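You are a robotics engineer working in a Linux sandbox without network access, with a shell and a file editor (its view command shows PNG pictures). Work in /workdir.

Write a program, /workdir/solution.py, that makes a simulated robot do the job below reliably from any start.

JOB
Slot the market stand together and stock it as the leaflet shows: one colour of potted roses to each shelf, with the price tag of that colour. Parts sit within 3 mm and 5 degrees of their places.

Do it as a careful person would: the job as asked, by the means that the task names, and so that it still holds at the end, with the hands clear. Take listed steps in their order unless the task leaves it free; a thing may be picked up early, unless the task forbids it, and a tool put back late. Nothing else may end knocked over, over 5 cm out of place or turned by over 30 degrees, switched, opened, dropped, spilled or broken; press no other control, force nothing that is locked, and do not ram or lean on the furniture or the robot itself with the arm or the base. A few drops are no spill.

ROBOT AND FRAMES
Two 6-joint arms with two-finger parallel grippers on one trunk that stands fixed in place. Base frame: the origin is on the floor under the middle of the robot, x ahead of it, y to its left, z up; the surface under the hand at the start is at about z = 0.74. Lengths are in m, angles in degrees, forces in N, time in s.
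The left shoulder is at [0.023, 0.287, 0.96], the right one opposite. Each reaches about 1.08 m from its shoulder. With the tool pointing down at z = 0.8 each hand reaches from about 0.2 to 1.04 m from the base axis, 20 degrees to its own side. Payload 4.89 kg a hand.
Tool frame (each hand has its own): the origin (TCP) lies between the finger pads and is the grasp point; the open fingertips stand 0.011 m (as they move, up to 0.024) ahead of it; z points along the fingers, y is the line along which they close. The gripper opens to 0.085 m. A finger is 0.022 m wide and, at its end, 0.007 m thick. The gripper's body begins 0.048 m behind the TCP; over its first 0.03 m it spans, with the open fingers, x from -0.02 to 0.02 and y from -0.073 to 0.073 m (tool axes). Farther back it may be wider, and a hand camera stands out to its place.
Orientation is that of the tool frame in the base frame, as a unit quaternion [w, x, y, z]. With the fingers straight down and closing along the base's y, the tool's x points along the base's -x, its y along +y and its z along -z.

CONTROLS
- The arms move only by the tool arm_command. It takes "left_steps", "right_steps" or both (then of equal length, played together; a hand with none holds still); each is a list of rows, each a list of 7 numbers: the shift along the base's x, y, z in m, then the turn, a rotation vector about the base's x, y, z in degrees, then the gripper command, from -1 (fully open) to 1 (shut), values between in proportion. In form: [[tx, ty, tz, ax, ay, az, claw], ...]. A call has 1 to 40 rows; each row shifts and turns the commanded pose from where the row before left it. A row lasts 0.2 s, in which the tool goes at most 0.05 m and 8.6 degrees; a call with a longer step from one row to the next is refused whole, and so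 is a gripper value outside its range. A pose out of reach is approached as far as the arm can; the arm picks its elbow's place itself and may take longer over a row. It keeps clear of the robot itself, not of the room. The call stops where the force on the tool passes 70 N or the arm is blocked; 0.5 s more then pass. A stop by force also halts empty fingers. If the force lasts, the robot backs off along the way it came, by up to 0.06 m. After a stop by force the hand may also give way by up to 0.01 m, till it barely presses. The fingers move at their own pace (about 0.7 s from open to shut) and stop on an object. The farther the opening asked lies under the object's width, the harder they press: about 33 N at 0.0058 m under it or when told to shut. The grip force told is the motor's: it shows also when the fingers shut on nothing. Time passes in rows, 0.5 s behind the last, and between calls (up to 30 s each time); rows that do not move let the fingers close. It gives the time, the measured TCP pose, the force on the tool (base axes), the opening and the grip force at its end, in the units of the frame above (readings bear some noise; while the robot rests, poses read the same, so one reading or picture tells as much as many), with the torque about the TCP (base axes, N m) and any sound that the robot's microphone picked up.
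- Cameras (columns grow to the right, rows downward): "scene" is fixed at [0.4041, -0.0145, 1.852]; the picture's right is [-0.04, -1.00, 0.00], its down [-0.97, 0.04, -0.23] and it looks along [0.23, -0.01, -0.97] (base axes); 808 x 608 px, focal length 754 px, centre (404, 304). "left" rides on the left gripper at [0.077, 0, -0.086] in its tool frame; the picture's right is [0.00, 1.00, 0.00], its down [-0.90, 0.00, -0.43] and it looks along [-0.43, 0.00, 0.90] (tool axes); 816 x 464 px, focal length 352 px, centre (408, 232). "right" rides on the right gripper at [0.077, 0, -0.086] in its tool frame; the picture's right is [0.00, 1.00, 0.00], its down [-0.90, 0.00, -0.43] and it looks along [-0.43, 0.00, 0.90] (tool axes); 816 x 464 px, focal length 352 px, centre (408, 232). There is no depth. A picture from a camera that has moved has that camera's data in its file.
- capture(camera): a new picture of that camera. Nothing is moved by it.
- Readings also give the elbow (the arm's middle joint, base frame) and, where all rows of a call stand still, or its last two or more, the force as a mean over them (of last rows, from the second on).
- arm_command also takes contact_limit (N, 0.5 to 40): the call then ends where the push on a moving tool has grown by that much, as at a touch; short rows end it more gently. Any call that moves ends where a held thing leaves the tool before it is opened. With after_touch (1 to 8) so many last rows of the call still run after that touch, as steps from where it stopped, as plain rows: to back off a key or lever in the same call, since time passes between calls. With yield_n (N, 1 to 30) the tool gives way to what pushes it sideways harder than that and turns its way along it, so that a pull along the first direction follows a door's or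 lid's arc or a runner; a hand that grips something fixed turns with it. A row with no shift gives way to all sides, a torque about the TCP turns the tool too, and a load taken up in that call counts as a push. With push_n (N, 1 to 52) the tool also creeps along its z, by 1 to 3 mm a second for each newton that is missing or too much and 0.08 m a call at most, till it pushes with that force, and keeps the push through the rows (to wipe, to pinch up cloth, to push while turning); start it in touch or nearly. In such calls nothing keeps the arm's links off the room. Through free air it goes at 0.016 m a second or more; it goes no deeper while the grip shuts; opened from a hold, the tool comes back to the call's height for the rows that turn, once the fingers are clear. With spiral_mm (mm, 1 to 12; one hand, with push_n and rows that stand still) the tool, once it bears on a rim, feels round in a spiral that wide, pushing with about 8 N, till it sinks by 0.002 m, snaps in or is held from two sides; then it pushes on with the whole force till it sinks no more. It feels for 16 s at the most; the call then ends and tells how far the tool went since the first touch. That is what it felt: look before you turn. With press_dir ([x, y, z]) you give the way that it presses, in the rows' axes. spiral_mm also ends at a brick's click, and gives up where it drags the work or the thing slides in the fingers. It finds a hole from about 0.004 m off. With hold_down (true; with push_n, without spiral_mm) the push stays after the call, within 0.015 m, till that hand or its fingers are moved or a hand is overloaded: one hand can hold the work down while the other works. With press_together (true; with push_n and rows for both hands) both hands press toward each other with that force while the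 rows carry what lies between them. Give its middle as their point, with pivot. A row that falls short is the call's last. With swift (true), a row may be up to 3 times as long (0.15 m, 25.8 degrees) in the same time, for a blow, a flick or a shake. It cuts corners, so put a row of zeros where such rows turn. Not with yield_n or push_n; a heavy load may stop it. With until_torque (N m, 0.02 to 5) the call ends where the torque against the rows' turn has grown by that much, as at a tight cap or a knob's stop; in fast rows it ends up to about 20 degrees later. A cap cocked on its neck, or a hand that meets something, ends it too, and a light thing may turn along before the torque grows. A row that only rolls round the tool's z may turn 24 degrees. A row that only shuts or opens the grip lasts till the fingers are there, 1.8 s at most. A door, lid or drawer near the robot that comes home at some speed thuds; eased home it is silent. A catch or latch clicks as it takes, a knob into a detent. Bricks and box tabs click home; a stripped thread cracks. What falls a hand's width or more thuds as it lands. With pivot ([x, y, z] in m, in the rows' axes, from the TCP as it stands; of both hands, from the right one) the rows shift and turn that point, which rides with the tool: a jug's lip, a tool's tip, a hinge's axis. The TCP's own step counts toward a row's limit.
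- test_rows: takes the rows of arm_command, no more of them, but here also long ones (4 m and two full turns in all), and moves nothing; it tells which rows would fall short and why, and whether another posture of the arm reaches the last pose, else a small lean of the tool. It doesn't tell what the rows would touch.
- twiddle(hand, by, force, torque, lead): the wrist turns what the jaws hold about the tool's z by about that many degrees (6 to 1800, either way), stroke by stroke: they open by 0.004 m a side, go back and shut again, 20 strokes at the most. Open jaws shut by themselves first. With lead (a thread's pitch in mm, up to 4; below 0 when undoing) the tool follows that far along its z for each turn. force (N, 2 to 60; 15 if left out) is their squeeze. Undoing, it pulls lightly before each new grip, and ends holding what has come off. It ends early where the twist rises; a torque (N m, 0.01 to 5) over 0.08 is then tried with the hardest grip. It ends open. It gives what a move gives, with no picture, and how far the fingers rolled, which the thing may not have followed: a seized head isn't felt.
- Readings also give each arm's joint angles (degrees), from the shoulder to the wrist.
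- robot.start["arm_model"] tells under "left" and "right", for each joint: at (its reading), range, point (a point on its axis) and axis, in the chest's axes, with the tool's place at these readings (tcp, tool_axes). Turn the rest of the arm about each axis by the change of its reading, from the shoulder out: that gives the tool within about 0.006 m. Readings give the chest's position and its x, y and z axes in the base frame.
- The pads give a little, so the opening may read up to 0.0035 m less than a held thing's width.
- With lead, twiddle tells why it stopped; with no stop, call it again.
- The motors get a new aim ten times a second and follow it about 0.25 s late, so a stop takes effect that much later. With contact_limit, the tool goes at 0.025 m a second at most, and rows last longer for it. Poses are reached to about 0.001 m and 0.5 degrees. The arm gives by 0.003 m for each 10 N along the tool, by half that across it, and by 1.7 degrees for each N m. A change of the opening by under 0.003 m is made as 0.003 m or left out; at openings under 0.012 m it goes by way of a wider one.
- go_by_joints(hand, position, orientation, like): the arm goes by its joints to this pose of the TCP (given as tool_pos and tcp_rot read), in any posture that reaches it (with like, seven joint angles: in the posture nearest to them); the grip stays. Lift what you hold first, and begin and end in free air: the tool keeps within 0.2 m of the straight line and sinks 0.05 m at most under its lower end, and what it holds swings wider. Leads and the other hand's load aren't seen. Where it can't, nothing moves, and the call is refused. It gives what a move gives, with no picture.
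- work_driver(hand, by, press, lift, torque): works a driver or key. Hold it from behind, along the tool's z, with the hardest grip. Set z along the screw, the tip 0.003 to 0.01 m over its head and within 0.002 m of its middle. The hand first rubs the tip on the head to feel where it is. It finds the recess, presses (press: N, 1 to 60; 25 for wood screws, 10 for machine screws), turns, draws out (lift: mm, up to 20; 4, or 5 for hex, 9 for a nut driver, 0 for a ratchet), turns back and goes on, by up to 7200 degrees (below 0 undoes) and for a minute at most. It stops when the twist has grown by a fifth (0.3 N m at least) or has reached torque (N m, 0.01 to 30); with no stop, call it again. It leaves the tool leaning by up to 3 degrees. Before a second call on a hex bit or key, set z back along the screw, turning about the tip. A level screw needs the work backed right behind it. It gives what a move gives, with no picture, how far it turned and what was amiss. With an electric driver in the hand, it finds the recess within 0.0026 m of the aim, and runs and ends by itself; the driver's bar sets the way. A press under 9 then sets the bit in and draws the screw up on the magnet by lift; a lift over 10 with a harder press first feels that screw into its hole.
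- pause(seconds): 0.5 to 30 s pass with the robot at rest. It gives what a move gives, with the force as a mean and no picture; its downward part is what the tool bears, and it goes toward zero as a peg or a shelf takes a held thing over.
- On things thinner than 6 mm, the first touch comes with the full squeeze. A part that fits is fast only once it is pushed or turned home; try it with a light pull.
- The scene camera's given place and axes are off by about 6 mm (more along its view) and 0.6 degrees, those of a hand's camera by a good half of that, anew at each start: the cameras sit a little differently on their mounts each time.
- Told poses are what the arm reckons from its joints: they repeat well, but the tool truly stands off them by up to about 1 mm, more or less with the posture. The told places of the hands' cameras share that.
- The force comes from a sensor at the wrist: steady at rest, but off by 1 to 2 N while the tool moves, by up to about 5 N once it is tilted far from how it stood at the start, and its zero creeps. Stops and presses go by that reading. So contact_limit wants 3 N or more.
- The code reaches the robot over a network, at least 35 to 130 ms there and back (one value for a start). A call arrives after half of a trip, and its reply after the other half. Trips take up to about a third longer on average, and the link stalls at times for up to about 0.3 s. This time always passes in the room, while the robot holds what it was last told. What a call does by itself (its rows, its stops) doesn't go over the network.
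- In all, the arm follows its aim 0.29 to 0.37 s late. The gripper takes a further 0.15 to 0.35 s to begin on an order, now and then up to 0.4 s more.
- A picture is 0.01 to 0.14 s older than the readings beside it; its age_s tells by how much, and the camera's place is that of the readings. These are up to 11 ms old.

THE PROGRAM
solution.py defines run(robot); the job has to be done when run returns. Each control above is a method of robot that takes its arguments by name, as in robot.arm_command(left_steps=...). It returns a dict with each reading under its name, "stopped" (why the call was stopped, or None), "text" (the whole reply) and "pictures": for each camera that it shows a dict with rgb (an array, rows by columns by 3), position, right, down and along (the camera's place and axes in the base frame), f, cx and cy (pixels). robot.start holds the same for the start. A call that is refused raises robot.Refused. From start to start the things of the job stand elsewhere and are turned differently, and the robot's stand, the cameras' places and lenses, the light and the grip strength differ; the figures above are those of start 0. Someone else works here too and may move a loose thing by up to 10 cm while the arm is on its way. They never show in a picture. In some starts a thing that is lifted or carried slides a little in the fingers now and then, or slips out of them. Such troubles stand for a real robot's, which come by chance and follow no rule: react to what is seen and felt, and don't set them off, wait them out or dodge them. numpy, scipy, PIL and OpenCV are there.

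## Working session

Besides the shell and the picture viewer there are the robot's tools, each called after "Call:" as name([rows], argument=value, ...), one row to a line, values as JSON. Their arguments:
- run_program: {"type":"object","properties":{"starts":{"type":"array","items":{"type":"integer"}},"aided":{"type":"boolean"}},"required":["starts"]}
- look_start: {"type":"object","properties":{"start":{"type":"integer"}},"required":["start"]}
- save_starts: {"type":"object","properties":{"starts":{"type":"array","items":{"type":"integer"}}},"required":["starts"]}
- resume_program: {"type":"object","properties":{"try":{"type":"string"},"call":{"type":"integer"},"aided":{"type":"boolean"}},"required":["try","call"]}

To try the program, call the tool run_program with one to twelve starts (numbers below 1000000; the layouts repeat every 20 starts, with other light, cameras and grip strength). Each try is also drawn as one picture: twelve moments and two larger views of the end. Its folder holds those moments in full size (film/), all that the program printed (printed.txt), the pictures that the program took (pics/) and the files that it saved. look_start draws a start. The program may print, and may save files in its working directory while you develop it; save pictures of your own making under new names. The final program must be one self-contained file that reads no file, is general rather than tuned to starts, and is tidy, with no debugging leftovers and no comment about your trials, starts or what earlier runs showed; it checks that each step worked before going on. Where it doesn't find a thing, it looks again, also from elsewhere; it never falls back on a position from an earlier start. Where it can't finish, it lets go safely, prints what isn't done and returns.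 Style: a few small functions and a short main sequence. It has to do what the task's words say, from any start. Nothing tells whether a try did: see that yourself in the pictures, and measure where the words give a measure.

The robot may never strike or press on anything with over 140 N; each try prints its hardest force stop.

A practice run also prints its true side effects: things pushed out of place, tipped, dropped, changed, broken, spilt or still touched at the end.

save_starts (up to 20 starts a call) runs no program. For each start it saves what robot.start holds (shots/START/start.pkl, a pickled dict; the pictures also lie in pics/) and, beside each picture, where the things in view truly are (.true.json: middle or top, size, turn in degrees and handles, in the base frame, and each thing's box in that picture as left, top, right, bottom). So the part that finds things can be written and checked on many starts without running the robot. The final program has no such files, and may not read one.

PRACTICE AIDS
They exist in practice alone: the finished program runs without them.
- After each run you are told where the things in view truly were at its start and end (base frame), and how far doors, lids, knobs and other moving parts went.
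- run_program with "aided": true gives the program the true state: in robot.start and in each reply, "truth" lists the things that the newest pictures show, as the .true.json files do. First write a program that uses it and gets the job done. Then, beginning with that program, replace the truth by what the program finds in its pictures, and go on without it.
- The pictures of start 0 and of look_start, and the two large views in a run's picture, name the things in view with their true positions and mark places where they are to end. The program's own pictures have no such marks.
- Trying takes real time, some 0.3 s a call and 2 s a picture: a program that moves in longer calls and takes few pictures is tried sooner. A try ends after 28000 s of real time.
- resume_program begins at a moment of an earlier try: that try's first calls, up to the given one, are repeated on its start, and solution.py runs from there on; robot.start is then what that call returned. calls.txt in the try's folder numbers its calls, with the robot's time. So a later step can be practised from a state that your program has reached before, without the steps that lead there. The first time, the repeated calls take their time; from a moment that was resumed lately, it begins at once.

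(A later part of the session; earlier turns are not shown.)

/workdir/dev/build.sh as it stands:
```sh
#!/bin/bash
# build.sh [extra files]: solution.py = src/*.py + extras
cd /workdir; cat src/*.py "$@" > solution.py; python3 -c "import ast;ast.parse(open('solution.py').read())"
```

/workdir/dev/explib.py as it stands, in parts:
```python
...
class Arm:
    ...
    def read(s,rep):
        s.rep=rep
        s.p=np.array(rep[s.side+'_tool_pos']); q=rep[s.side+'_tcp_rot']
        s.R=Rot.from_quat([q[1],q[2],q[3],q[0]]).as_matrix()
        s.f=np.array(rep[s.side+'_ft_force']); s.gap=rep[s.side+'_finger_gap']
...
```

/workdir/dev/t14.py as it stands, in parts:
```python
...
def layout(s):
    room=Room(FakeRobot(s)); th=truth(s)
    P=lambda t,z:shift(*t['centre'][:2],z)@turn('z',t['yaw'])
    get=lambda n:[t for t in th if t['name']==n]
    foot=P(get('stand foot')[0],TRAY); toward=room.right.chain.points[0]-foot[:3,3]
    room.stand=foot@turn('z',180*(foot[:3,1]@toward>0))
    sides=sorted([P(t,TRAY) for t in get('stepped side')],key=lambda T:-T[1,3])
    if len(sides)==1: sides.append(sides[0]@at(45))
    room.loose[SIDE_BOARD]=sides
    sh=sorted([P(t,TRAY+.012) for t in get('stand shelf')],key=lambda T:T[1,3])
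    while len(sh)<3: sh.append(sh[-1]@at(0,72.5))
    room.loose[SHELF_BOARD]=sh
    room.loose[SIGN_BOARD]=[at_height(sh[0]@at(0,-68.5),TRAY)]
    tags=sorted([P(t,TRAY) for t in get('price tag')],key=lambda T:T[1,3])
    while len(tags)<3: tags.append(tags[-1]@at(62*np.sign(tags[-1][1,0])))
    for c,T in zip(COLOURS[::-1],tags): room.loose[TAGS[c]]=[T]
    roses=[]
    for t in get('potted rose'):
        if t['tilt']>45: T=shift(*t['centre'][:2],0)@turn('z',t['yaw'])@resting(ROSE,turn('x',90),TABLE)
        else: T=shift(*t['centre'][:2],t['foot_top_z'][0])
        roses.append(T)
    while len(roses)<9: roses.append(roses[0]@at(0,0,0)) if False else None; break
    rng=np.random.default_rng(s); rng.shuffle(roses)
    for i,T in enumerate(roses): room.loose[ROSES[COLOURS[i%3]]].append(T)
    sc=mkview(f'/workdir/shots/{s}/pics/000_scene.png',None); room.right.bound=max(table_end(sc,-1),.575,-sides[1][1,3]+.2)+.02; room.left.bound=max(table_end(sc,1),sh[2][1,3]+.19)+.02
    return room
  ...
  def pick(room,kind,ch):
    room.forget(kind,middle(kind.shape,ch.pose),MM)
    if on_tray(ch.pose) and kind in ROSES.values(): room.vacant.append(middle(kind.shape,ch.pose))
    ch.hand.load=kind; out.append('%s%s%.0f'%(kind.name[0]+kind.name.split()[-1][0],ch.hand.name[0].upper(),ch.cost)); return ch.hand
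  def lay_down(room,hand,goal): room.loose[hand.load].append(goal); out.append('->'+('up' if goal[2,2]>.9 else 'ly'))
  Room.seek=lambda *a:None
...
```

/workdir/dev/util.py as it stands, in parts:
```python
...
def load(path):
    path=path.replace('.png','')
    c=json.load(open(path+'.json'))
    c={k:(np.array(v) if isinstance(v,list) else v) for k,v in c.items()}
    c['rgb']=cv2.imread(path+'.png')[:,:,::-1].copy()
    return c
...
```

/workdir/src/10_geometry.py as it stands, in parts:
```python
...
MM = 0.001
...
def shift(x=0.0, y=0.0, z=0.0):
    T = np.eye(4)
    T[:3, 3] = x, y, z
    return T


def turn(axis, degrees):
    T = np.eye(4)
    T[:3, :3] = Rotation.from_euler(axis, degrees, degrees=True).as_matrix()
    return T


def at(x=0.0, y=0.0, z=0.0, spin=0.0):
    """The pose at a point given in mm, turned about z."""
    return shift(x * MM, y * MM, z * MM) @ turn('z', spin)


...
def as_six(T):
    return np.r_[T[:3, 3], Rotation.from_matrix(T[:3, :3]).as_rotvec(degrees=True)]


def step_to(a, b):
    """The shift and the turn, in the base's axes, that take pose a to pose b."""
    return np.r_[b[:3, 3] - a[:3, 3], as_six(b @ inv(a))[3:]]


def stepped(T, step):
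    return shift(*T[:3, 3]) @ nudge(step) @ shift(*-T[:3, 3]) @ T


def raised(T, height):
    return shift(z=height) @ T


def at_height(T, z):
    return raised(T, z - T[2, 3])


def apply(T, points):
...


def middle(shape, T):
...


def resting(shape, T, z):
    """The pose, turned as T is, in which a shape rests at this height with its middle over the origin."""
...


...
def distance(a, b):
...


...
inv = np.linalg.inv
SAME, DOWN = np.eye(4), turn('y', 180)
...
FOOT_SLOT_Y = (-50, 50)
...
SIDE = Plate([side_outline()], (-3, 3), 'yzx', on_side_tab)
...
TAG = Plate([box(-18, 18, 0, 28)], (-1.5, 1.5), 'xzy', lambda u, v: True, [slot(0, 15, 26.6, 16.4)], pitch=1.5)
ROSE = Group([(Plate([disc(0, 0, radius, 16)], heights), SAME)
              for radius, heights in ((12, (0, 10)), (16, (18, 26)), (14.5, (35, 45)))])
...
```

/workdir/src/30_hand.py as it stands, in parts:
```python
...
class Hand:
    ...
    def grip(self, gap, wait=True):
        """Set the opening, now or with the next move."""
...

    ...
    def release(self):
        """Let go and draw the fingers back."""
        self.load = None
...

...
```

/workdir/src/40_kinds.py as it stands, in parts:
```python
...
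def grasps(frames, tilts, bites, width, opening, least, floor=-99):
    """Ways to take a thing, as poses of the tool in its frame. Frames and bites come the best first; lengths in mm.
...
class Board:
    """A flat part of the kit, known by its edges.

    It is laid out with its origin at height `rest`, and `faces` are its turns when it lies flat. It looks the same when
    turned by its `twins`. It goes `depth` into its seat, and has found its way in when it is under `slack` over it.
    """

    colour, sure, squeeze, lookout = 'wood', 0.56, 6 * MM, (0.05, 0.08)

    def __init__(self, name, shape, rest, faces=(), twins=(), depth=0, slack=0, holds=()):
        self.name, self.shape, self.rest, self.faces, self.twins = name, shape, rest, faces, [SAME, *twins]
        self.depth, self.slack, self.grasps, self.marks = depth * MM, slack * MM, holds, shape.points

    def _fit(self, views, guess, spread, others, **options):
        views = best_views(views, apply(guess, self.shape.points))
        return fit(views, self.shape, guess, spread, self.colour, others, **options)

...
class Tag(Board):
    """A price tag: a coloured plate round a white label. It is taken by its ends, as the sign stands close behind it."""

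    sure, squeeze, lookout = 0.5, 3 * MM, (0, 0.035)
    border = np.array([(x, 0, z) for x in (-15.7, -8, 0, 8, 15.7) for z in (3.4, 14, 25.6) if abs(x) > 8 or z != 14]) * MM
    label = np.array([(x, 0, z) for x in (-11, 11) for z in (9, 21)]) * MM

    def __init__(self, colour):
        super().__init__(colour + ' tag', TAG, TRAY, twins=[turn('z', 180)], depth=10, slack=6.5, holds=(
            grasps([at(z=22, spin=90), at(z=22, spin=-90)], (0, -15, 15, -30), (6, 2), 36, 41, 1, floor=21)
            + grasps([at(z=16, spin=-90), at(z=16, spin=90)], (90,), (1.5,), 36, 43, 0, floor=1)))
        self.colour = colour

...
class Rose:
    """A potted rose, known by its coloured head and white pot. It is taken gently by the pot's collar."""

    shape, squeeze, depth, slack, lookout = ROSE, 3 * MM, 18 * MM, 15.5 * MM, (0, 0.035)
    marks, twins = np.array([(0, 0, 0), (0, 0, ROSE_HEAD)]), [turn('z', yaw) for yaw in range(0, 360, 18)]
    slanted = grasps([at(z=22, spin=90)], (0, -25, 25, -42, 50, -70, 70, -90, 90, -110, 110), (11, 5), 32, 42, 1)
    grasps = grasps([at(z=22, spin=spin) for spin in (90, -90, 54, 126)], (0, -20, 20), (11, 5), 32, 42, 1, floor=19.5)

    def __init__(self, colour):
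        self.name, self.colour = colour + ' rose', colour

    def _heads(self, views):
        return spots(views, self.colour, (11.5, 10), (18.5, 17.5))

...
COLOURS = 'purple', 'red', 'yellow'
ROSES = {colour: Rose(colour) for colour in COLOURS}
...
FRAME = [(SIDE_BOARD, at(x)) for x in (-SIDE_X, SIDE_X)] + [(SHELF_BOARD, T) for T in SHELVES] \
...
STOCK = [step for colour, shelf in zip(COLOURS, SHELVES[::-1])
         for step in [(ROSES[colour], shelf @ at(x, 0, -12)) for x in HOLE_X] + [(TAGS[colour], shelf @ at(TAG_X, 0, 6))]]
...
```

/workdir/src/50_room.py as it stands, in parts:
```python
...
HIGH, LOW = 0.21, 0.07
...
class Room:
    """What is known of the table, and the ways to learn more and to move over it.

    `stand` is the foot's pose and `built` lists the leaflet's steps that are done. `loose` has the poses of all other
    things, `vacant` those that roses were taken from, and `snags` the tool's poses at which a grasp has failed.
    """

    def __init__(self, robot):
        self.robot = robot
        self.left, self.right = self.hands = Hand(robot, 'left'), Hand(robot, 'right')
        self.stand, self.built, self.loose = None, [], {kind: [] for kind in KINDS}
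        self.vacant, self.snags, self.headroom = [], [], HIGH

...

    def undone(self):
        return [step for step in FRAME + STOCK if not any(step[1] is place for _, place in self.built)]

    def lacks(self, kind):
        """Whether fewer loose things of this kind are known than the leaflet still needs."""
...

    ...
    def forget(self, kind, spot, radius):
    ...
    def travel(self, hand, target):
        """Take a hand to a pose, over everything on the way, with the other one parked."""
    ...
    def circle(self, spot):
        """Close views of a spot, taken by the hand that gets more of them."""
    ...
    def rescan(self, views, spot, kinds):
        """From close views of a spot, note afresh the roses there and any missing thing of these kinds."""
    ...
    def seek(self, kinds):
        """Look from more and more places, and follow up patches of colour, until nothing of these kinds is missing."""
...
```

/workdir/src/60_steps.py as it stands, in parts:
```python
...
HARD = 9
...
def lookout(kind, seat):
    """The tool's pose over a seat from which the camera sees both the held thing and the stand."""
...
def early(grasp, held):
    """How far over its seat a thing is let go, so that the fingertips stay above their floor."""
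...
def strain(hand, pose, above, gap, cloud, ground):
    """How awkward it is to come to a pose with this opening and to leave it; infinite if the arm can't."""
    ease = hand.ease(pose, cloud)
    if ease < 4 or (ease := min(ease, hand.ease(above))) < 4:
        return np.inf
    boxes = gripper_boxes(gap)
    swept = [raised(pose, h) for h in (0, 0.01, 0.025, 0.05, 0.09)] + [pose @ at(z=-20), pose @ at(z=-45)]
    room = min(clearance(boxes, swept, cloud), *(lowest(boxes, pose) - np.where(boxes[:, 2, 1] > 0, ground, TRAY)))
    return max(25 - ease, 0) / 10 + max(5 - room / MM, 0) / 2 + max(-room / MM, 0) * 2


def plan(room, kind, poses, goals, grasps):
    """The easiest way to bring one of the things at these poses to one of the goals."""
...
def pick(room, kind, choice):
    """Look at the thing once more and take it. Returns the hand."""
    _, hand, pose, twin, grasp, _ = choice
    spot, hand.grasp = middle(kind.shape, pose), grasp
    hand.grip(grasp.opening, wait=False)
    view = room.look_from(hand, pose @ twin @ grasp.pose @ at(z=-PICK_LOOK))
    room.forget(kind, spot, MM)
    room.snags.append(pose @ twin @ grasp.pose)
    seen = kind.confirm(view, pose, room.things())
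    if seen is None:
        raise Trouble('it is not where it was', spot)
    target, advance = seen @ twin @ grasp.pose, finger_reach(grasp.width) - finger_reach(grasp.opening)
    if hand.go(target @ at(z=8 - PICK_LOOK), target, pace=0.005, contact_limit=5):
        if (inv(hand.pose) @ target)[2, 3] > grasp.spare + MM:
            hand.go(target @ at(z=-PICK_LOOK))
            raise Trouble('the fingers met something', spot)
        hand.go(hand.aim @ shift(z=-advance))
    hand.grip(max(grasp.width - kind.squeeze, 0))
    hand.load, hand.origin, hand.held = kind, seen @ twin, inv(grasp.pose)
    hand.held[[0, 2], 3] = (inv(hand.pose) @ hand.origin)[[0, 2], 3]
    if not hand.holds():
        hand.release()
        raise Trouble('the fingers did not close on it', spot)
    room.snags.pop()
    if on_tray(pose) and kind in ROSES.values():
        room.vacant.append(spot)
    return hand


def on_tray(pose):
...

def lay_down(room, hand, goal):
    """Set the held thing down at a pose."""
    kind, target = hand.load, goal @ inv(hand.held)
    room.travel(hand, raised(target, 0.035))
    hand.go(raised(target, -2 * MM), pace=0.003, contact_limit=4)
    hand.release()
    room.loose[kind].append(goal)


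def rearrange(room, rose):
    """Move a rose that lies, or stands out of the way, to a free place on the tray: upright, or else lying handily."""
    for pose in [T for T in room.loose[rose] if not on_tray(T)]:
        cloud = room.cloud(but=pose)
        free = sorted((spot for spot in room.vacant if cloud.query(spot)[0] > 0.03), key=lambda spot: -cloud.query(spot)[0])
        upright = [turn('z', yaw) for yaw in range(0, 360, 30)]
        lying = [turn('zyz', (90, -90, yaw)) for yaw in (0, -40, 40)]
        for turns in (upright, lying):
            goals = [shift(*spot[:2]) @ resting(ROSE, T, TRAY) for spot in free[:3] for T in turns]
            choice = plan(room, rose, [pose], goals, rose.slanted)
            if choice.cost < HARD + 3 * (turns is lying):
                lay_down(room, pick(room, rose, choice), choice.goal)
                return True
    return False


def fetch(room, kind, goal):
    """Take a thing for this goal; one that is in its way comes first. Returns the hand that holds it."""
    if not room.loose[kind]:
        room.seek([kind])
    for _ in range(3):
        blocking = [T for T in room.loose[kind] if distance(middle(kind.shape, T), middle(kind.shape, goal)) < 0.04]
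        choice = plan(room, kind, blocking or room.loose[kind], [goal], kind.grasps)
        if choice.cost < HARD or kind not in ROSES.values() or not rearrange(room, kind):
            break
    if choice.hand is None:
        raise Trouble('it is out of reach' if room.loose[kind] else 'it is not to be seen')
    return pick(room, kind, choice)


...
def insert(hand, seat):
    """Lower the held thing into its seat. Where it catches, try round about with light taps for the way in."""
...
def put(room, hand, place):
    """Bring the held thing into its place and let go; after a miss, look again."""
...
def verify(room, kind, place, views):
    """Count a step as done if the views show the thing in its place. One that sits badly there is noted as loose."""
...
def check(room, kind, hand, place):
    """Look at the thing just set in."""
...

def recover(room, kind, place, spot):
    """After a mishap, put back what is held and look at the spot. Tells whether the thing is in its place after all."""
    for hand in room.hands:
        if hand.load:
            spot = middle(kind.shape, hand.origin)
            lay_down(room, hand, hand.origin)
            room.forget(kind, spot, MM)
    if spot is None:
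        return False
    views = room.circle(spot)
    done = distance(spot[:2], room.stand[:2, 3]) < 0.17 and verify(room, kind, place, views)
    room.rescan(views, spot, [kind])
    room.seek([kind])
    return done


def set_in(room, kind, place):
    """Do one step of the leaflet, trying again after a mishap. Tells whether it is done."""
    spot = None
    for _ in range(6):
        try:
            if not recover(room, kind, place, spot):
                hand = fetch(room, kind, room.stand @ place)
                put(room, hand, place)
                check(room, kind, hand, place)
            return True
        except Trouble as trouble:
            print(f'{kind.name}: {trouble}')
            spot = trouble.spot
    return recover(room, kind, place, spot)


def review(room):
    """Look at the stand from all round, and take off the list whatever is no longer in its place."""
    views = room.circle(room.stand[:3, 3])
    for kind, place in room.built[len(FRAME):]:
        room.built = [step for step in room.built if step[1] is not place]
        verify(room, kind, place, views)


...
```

```bash
cd /workdir; python3 - <<'E'
def sub(p,a,b,n=1):
    s=open(p).read(); assert s.count(a)>=1,(p,a); open(p,'w').write(s.replace(a,b))
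K='src/40_kinds.py'; R='src/50_room.py'; S='src/60_steps.py'
sub(K,"""    colour, sure, squeeze, lookout = 'wood', 0.56, 6 * MM, (0.05, 0.08)
""","""    colour, sure, squeeze, lookout, parkings = 'wood', 0.56, 6 * MM, (0.05, 0.08), ()
""")
sub(K,"""    sure, squeeze, lookout = 0.5, 3 * MM, (0, 0.035)
""","""    sure, squeeze, lookout, parkings = 0.5, 3 * MM, (0, 0.035), [[SAME, at(spin=180)]]
    regrasps = grasps([at(z=22), at(z=22, spin=180)], (0, -15, 15, -30, 30), (8,), 3, 16, 2)
""")
sub(K,"""    slanted = grasps(""","""    parkings = ([at(spin=yaw) for yaw in range(0, 360, 30)],
                [resting(ROSE, turn('zyz', (90, -90, yaw)), 0) for yaw in (0, -40, 40)])
    regrasps = grasps(""")
sub(R,"""things, `vacant` those that roses were taken from, and `snags` the tool's poses at which a grasp has failed.""",
"""things, `vacant` the free places on the tray for a rose or tag, and `snags` the tool's poses at which a grasp failed.""")
sub(R,"self.vacant, self.snags, self.headroom = [], [], HIGH","self.vacant, self.snags, self.headroom = {ROSE: [], TAG: []}, [], HIGH")
sub(R,"""    def undone(self):
        return [step for step in FRAME + STOCK if not any(step[1] is place for _, place in self.built)]
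""","""    def filled(self, place):
        return any(place is other for _, other in self.built)

    def undone(self):
        return [(kind, place) for kind, place in FRAME + STOCK if not self.filled(place)]
""")
sub(S,"""[pose @ at(z=-20), pose @ at(z=-45)]
""","""[pose @ at(z=-20), pose @ at(z=-45)]
    swept += [raised(above, h) for h in (0, 0.04, 0.1)]
""")
sub(S,"""    if on_tray(pose) and kind in ROSES.values():
        room.vacant.append(spot)
    return hand
""","""    if on_tray(pose) and kind.shape is ROSE:
        room.vacant[ROSE].append(shift(*seen[:3, 3]))
    if on_tray(pose) and kind.shape is SIDE:
        room.vacant[TAG] += [seen @ at(0, y, 0, spin=90) for y in FOOT_SLOT_Y]
    return hand
""")
s=open(S).read()
a=s.index("def lay_down"); b=s.index("def fetch")
s=s[:a]+'''def lay_down(room, hand, goal):
    """Set the held thing down at a pose on the tray."""
    kind, target = hand.load, goal @ inv(hand.held)
    room.travel(hand, raised(target, 0.035))
    with contextlib.suppress(Trouble):
        insert(hand, target)
    hand.release()
    room.loose[kind].append(goal)


def rearrange(room, kind):
    """Move a rose or tag that is hard to take to a free place on the tray. Tells whether one was moved."""
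    for pose, turns in itertools.product(sorted(room.loose[kind], key=on_tray), kind.parkings):
        cloud, places = room.cloud(but=pose), room.vacant[kind.shape]
        if on_tray(pose) and any(distance(pose[:3, 3], T[:3, 3]) < 5 * MM for T in places):
            continue
        free = sorted(((cloud.query(middle(kind.shape, T))[0], k) for k, T in enumerate(places)), reverse=True)
        goals = [places[k] @ T for room_left, k in free[:3] if room_left > 0.03 for T in turns]
        choice = plan(room, kind, [pose], goals, kind.regrasps)
        if choice.cost < HARD + 3 * (turns is kind.parkings[-1]):
            lay_down(room, pick(room, kind, choice), choice.goal)
            return True
    return False


'''+s[b:]
s=s.replace("if choice.cost < HARD or kind not in ROSES.values() or not rearrange(room, kind):","if choice.cost < HARD or not rearrange(room, kind):")
a=s.index("def recover"); b=s.index("def review")
s=s[:a]+'''def recover(room, kind, place, spot):
    """After a mishap, put back what is held and look at the spot: the thing may even be in its place."""
    for hand in room.hands:
        if hand.load:
            spot = middle(hand.load.shape, hand.origin)
            lay_down(room, hand, hand.origin)
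            room.forget(kind, spot, MM)
    if spot is not None:
        views = room.circle(spot)
        if distance(spot[:2], room.stand[:2, 3]) < 0.17:
            verify(room, kind, place, views)
        room.rescan(views, spot, [kind])
        room.seek([kind])


def set_in(room, kind, place):
    """Do one step of the leaflet, trying again after a mishap. Tells whether it is done."""
    spot = None
    for tries_left in reversed(range(7)):
        try:
            recover(room, kind, place, spot)
            if tries_left and not room.filled(place):
                hand = fetch(room, kind, room.stand @ place)
                put(room, hand, place)
                check(room, kind, hand, place)
            break
        except Trouble as trouble:
            print(f'{kind.name}: {trouble}')
            spot = None if room.filled(place) else trouble.spot
    return room.filled(place)


'''+s[b:]
open(S,'w').write(s)
sub('dev/t14.py',"""    if on_tray(ch.pose) and kind in ROSES.values(): room.vacant.append(middle(kind.shape,ch.pose))
""","""    if on_tray(ch.pose) and kind.shape is ROSE: room.vacant[ROSE].append(shift(*ch.pose[:3,3]))
    if on_tray(ch.pose) and kind.shape is SIDE: room.vacant[TAG]+=[ch.pose@at(0,y,0,spin=90) for y in FOOT_SLOT_Y]
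""")
sub('dev/t14.py',"zip(COLOURS[::-1],tags)","zip(('red','yellow','purple'),tags)")
E
export OMP_NUM_THREADS=1; python3 dev/t14.py 0 1 2 3 4 5 6 7 8 9 > /tmp/a.txt 2>&1 & python3 dev/t14.py 10 11 12 13 14 15 16 17 18 19 > /tmp/b.txt 2>&1; wait; cat /tmp/a.txt /tmp/b.txt | sed 's/yellow rose: seen//'
```

```text
0 yaw -77 ssR0 ssR0 ssL0 ssL0 ssL0 ssL0 prR0 prR1 prR1 ptR3 rrR0 rrR1 rrR1 rtR3 yrR0 yrR1  ytR3 maxT 1.5
1 yaw 8 ssR1 ssR3 ssL0 ssL0 ssL0 ssL0 prR0 prR1 prR2 ptR5 rrR0 rrR1 rrR1 rtR5 yrR0 yrR1  ytR4 maxT 2.5
2 yaw -11 ssR0 ssR1 ssL0 ssL0 ssL0 ssL0 prR0 prR1 prR2 ptR4 rrR0 rrR1 rrR3 ->up rrR1 rtR3 yrR0 yrR1  ytR3 maxT 2.0
3 yaw -82 ssR0 ssR0 ssL0 ssL0 ssL1 ssL1 prR0 prR1 prR1 ptR3 rrR0 rrR1 rrR1 rtR3 yrR0 yrR1  ytR3 maxT 1.3
4 yaw 5 ssR1 ssR1 ssL0 ssL0 ssL0 ssL0 prR0 prR1 prL7 ->up prR1 ptR3 rrR0 rrR1 rrR1 rtR3 yrR0 yrR1  ytR3 maxT 3.3
5 yaw -91 ssR0 ssR0 ssL0 ssL0 ssL0 ssL0 prR0 prR1 prR1 ptR1 ->up ptR3 rrR0 rrR1 rrR1 rtR3 yrR0 yrR1  ytR3 maxT 1.4
6 yaw -84 ssR0 ssR0 ssL0 ssL0 ssL0 ssL0 prR0 prR1 prR1 ptR3 rrR0 rrR1 rrR1 rtR3 yrR0 yrR1  ytR3 maxT 1.3
7 yaw -84 ssR0 ssR0 ssL0 ssL0 ssL0 ssL0 prR0 prR1 prR1 ptR3 rrR0 rrR1 rrR1 rtR3 yrR0 yrR1  ytR3 maxT 1.4
8 yaw -0 ssR0 ssR1 ssL0 ssL0 ssL0 ssL0 prR0 prR1 prR1 ptR4 rrR0 rrR1 rrR1 rtR3 yrR0 yrR1  ytR3 maxT 1.6
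9 yaw -85 ssR0 ssR0 ssL0 ssL0 ssL0 ssL1 prR0 prR1 prR1 ptR3 rrR0 rrR1 rrR1 rtR3 yrR0 yrR1  ytR3 maxT 1.5
10 yaw -88 ssR1 ssR0 ssL0 ssL0 ssL0 ssL0 prR1 prR1 prR1 ptR3 rrR0 rrR1 rrR1 rtR3 yrR0 yrR1  ytR3 maxT 2.4
11 yaw -92 ssR0 ssR0 ssL1 ssL1 ssL3 ssL3 prR0 prR1 prR4 ->ly prR6 ->up prR1 ptR8 rrR0 rrR1 rrR1 rtR3 yrR0 yrR1  ytR3 maxT 8.2
12 yaw -91 ssR1 ssR0 ssL0 ssL0 ssL1 ssL2 prR1 prR1 prR1 ptR3 rrR0 rrR1 rrR1 rtR3 yrR0 yrR1  ytR3 maxT 2.9
13 yaw -90 ssR0 ssR0 ssL1 ssL1 ssL1 ssL1 prR0 prR1 prR7 ->up prR1 ptR1 ->up ptR3 rrR0 rrR1 rrR1 rtR3 yrR0 yrR1  ytR3 maxT 2.4
14 yaw -90 ssR0 ssR0 ssL1 ssL1 ssL1 ssL1 prR0 prR1 prR1 ptR1 ->up ptR3 rrR0 rrR1 rrR1 rtR3 yrR0 yrR1  ytR3 maxT 1.4
15 yaw -92 ssR0 ssR0 ssL1 ssL1 ssL1 ssL1 prR0 prR1 prR1 ptR6 rrR0 rrR1 rrR6 ->ly rrR6 ->up rrR1 rtR3 yrR0 yrR1  ytR3 maxT 6.0
16 yaw -99 ssR0 ssR0 ssL1 ssL1 ssL1 ssL2 prR0 prR1 prR1 ptR6 rrR0 rrR1 rrR1 rtR3 yrR0 yrR1  ytR3 maxT 1.0
17 yaw -87 ssR0 ssR0 ssL0 ssL0 ssL0 ssL0 prR0 prR1 prR1 ptR3 rrR0 rrR1 rrR1 rtR3 yrR0 yrR3 ->up yrR1  ytR3 maxT 1.7
18 yaw -90 ssR0 ssR0 ssL0 ssL1 ssL2 ssL2 prR0 prR1 prR1 ptR1 ->up ptR3 rrR0 rrR1 rrR4 ->ly rrR3 ->up rrR1 rtR3 yrR0 yrR1  ytR3 maxT 5.4
19 yaw -90 ssR0 ssR0 ssL1 ssL1 ssL1 ssL1 prR0 prR1 prR2 ptR3 rrR0 rrR1 rrR1 rtR3 yrR0 yrR1  ytR3 maxT 2.5
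```

```bash
cd /workdir; cat > dev/trace.py <<'E'

# ======== dev tracing
import time, os, pickle, traceback
np.set_printoptions(precision=2,suppress=True,linewidth=170)
_S={'n':0,'t':0,'room':None,'seat':None,'rep':{}}
_RESUME=None
_DROP={}
def P(*a):
    with open('log.txt','a') as f: print('[%d %.0f]'%(_S['n'],_S['t']),*a,file=f)
_K=np.array([1e3,1e3,1e3,1,1,1])
def mm6(T): return as_six(T)*_K
def heading(T): return np.degrees(np.arctan2(T[1, 0], T[0, 0]))
def xyzh(T): return np.r_[T[:3,3]*1e3,heading(T)]
class _Robot:
    def __init__(s,r): s.r=r; s.start=r.start; s.Refused=r.Refused
    def __getattr__(s,name):
        def call(**k):
            rep=getattr(s.r,name)(**k); _S['n']+=1; _S['t']=rep.get('clock',_S['t'])
            if name!='capture': _S['rep']=rep; _S['truth']=rep.get('truth')
            else:
                c=k['camera']; _S[c]=_S.get(c,0)+1; P('  capture',c)
                h=getattr(_S['room'],c,None)
                _S.setdefault('caps',[]).append(dict(n=_S['n'],cam=c,k=_S[c],gap=h and h.gap,tcp=h and h.pose[:3,3],truth=rep.get('truth')))
                pickle.dump(_S['caps'],open('caps.pkl','wb'))
            return rep
        return call
def _wrap(name,before=None,after=None,owner=None):
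    f=getattr(owner,name) if owner else globals()[name]
    def g(*a,**k):
        if before: before(*a,**k)
        t=time.time()
        try: r=f(*a,**k)
        except Trouble as e:
            _S['seat']=None
            if not getattr(e,'told',0): P('TROUBLE in',name,e,None if e.spot is None else (e.spot*1e3).round())
            e.told=1; raise
        _S['dt']=time.time()-t
        if after: after(r,*a,**k)
        return r
    setattr(owner,name,g) if owner else globals().update({name:g})
def _sent(r,h,steps,**o):
    rep=_S['rep']
    if not steps: return
    extra=[l for l in rep['text'].split('\n') if not l.startswith(('left','right','chest','clock','stopped')) and l.strip()]
    if o or r or extra or len(steps)==1 or _S['seat'] is not None:
        P('   ',h.name[0],len(steps),'CL%d'%o['contact_limit'] if o else '',(h.pose[:3,3]*1e3).round(1) if _S['seat'] is None else 'e %s'%(step_to(_S['seat'],h.pose)*_K).round(1),'F',np.array(rep[h.name+'_ft_force']),'gap %.1f'%(h.gap*1e3),'TOUCH' if r and 'changed by as much' in r else (r or '')[:110],*extra)
_wrap('send',after=_sent,owner=Hand)
def _snap(room,*a):
    st=dict(stand=room.stand,built=[i for i,(k,T) in enumerate(FRAME+STOCK) if room.filled(T)],loose={k.name:v for k,v in room.loose.items()},
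            vacant=(room.vacant[ROSE],room.vacant[TAG]),snags=room.snags,
            hands=[(h.lens.copy(),h.claw,h.bound,h.aim,h.chain.__dict__) for h in room.hands])
    pickle.dump(st,open('state_%d.pkl'%_S['n'],'wb'))
def _tilt(T): return np.degrees(np.arccos(np.clip(T[2,2],-1,1)))
def _loose(room,kinds=KINDS): return {k.name:[xyzh(T).round().astype(int).tolist()+(['TILT %.0f'%_tilt(T)] if T[2,2]<0.995 else []) for T in room.loose[k]] for k in kinds if room.loose[k]}
def _lacks(room): return 'LACKS',[k.name for k in KINDS if room.lacks(k)]
_wrap('__init__',lambda room,r:_S.update(room=room),owner=Room)
_wrap('set_in',lambda room,kind,place:(_snap(room),P('=====',kind.name,(place[:3,3]*1e3).round())))
_wrap('plan',after=lambda r,room,kind,*a:P('  plan %.1f'%r.cost,*(() if r.hand is None else (r.hand.name,'at',xyzh(r.pose).round(),'grasp',mm6(r.grasp.pose@DOWN).round(),'tool',mm6(r.pose@r.twin@r.grasp.pose@DOWN).round()))))
for _n in ('fetch','put','check','pick','line_up'): _wrap(_n)
_wrap('lay_down',lambda room,h,g:P('LAYDOWN',xyzh(g).round(),'tilt %.0f'%_tilt(g)))
_wrap('recover',lambda room,k,p,spot:spot is None or P('RECOVER',(spot*1e3).round()))
_wrap('review',lambda room:(_snap(room),P('===== review')))
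_wrap('insert',lambda h,seat:(_S.update(seat=seat,n0=_S['n'])),lambda r,h,seat:(_S.update(seat=None),P('  inserted',h.load.name,'calls',_S['n']-_S['n0'],(step_to(seat,h.pose)*_K).round(1),'early %.1f'%(early(h.grasp,h.held)*1e3))))
_wrap('calibrate',after=lambda r,room,h:P('calib',h.name,len(r),xyzh(room.stand),h.lens*_K,'bound %.3f'%h.bound),owner=Room)
_wrap('take_stock',after=lambda r,room,v:P('stock',len(v),'%.0fs'%_S['dt'],_loose(room),*_lacks(room)),owner=Room)
_wrap('rescan',after=lambda r,room,v,spot,kinds:P('rescan',len(v),(spot*1e3).round(),'%.0fs'%_S['dt'],_loose(room,dict.fromkeys([*ROSES.values(),*kinds])),*_lacks(room)),owner=Room)
_wrap('stray',after=lambda r,room,v,c,vis:r is None or P('stray',c,(r*1e3).round()),owner=Room)
_wrap('sight_stand',lambda room,*a:_S.update(stand=room.stand),lambda r,room,v,*a:P('  stand',len(v),'q%.2f'%_S['q'],mm6(inv(_S['stand'])@room.stand)[[0,1,5]]),owner=Room)
_wrap('fit',after=lambda r,*a,**k:_S.update(q=r[0]))
_d=lambda a,b:None if b is None else mm6(inv(a)@b).round(1)
for _c in (Board,Rose):
    _wrap('over_seat',after=lambda r,k,v,seat,o:P('  over_seat',k.name,_d(seat,r),*(() if r is None else ('miss %.1f'%(1e3*distance(apply(r,k.marks),apply(seat,k.marks)).max()),))),owner=_c)
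_wrap('confirm',after=lambda r,k,v,g,o:P('  confirm',k.name,'q%.2f'%_S['q'],_d(g,r)),owner=Board)
_wrap('confirm',after=lambda r,k,v,g,o:P('  confirm',k.name,None if r is None else ((r-g)[:2,3]*1e3).round(1)),owner=Rose)
_wrap('in_hand',after=lambda r,k,v,held:P('  in_hand',k.name,None if r is None else (step_to(held,r)*_K).round(1)),owner=Board)
_line_up=line_up
def line_up(room,hand,place):
    i=[k for k,(_,T) in enumerate(FRAME+STOCK) if T is place][0]
    if _DROP.get(i):
        share,height=_DROP[i].pop(0)
        to=lookout(hand.load,room.stand@place@inv(hand.held)); T=stepped(hand.aim,step_to(hand.aim,to)*share)
        room.travel(hand,at_height(T,max(T[2,3],hand.aim[2,3]+height))); P('FORCED DROP'); hand.grip(WIDE)
    return _line_up(room,hand,place)
_explore=Room.explore
def _restore(room):
    if not _RESUME: return _explore(room)
    st=pickle.load(open(_RESUME,'rb')); kinds={k.name:k for k in KINDS}
    room.stand=st['stand']; room.built=[(FRAME+STOCK)[i] for i in st['built']]; room.loose={kinds[n]:v for n,v in st['loose'].items()}
    room.vacant={ROSE:st['vacant'][0],TAG:st['vacant'][1]}; room.snags=st['snags']; room.headroom=LOW
    for h,(lens,claw,bound,aim,ch) in zip(room.hands,st['hands']):
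        h.lens[:]=lens; h.claw=claw; h.bound=bound; h.aim=aim; h.chain.__dict__.update(ch)
Room.explore=_restore
_run=run
def run(robot):
    if 'arm_model' not in robot.start: robot.start['arm_model']=pickle.load(open('/workdir/shots/0/start.pkl','rb'))['arm_model']
    try: _run(_Robot(robot)); P('END')
    except Exception:
        P(traceback.format_exc()); print('EXC',traceback.format_exc()[-300:])
E
cat > dev/lg.sh <<'E'
#!/bin/bash
cut -c1-${W:-210} /workdir/runs/$1/log.txt | sed "s/stopped in row [0-9]* ([a-z]* hand)://; s/  */ /g; s/\[ /[/g; s/ \]/]/g; s/-0\. /0 /g; s/\. / /g; s/\.\]/]/g"
E
dev/build.sh dev/trace.py
```

```text
(no output)
```

Call:
run_program(starts=[5], aided=true)

```text
start 5: the program ran to its end; ended at 1234 s after 667 calls; force stops 0; side effects: ds red0 on the floor; picture: runs/015_start5/film.png
truly, at the start (base frame, m): stand foot middle [0.702, -0.032, 0.749], turned -91.0 degrees; stepped side middle [0.667, -0.384, 0.837], turned -91.0 degrees; stepped side middle [0.666, -0.429, 0.837], turned -91.0 degrees; stand shelf middle [0.683, 0.384, 0.773], turned -4.0 degrees; potted rose middle [0.796, -0.406, 0.782], turned 55.0 degrees; potted rose middle [0.557, -0.207, 0.782], turned -91.0 degrees; potted rose middle [0.691, -0.333, 0.782], turned -91.0 degrees; price tag middle [0.773, -0.277, 0.767], turned -91.0 degrees; stand shelf middle [0.678, 0.311, 0.773], turned -4.0 degrees; potted rose middle [0.521, -0.342, 0.782], turned 76.0 degrees; potted rose middle [0.693, -0.209, 0.782], turned -91.0 degrees; potted rose middle [0.692, -0.271, 0.782], turned -91.0 degrees; price tag middle [0.772, -0.339, 0.767], turned -91.0 degrees; stand shelf middle [0.673, 0.238, 0.773], turned -4.0 degrees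; potted rose middle [0.542, -0.426, 0.782], turned 70.0 degrees; potted rose middle [0.556, -0.269, 0.782], turned -91.0 degrees
truly, at the end (base frame, m): stand foot middle [0.701, -0.032, 0.749], turned -91.0 degrees; stepped side middle [0.704, 0.078, 0.837], turned -91.0 degrees; stepped side middle [0.701, -0.142, 0.837], turned -91.0 degrees; stand shelf middle [0.689, -0.032, 0.823], turned -91.0 degrees; potted rose middle [0.638, -0.063, 0.796], turned 55.0 degrees; potted rose middle [0.64, 0.043, 0.796], turned -92.0 degrees; potted rose middle [0.639, -0.01, 0.796], turned -92.0 degrees; price tag middle [0.638, -0.109, 0.799], turned -91.0 degrees; stand shelf middle [0.639, -0.031, 0.787], turned -91.0 degrees; potted rose middle [0.689, -0.011, 0.832], turned -148.0 degrees; potted rose middle [0.691, 0.042, 0.832], turned -92.0 degrees; price tag middle [0.688, -0.11, 0.835], turned -91.0 degrees; stand shelf middle [0.739, -0.033, 0.859], turned -91.0 degrees; potted rose middle [0.74, -0.064, 0.868], turned 69.0 degrees; potted rose middle [0.74, -0.011, 0.868], turned -93.0 degrees; potted rose middle [0.74, 0.042, 0.868], turned -97.0 degrees
purple rose: the fingers did not close on it
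purple rose: the fingers did not close on it
purple rose: the right arm stopped in row 11 (right hand): the arm was blocked; the commanded pose is now the measured one
purple rose: the right arm stopped in row 7 (right hand): the arm was blocked; the commanded pose is now the measured one
purple rose: it is not where it was
purple rose: the right arm stopped in row 10 (right hand): the arm was blocked; the commanded pose is now the measured one
purple tag: the right arm stopped in row 3 (right hand): the arm was blocked; the commanded pose is now the measured one
purple tag: the right arm stopped in row 3 (right hand): the arm was blocked; the commanded pose is now the measured one
purple tag: the right arm stopped in row 3 (right hand): the arm was blocked (forearm on something outside); the commanded pose is now the measured one
purple tag: the right arm stopped in row 3 (right hand): the arm was blocked; the commanded pose is now the measured one
purple tag: the right arm stopped in row 2 (right hand): the arm was blocked (forearm on something outside); the commanded pose is now the measured one
red rose: the left arm stopped in row 21 (left hand): the arm was blocked (arm near the robot's body); the commanded pose is now the measured one
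red rose: it is not where it was
red rose: the fingers did not close on it
red rose: the fingers did not close on it
red rose: it is not to be seen
red rose: it is not to be seen
red rose: it is not to be seen
red rose: it is not to be seen
red rose: it is not to be seen
red rose: it is not to be seen
red rose: it is not to be seen
red rose: it is not to be seen
not done: red rose
```

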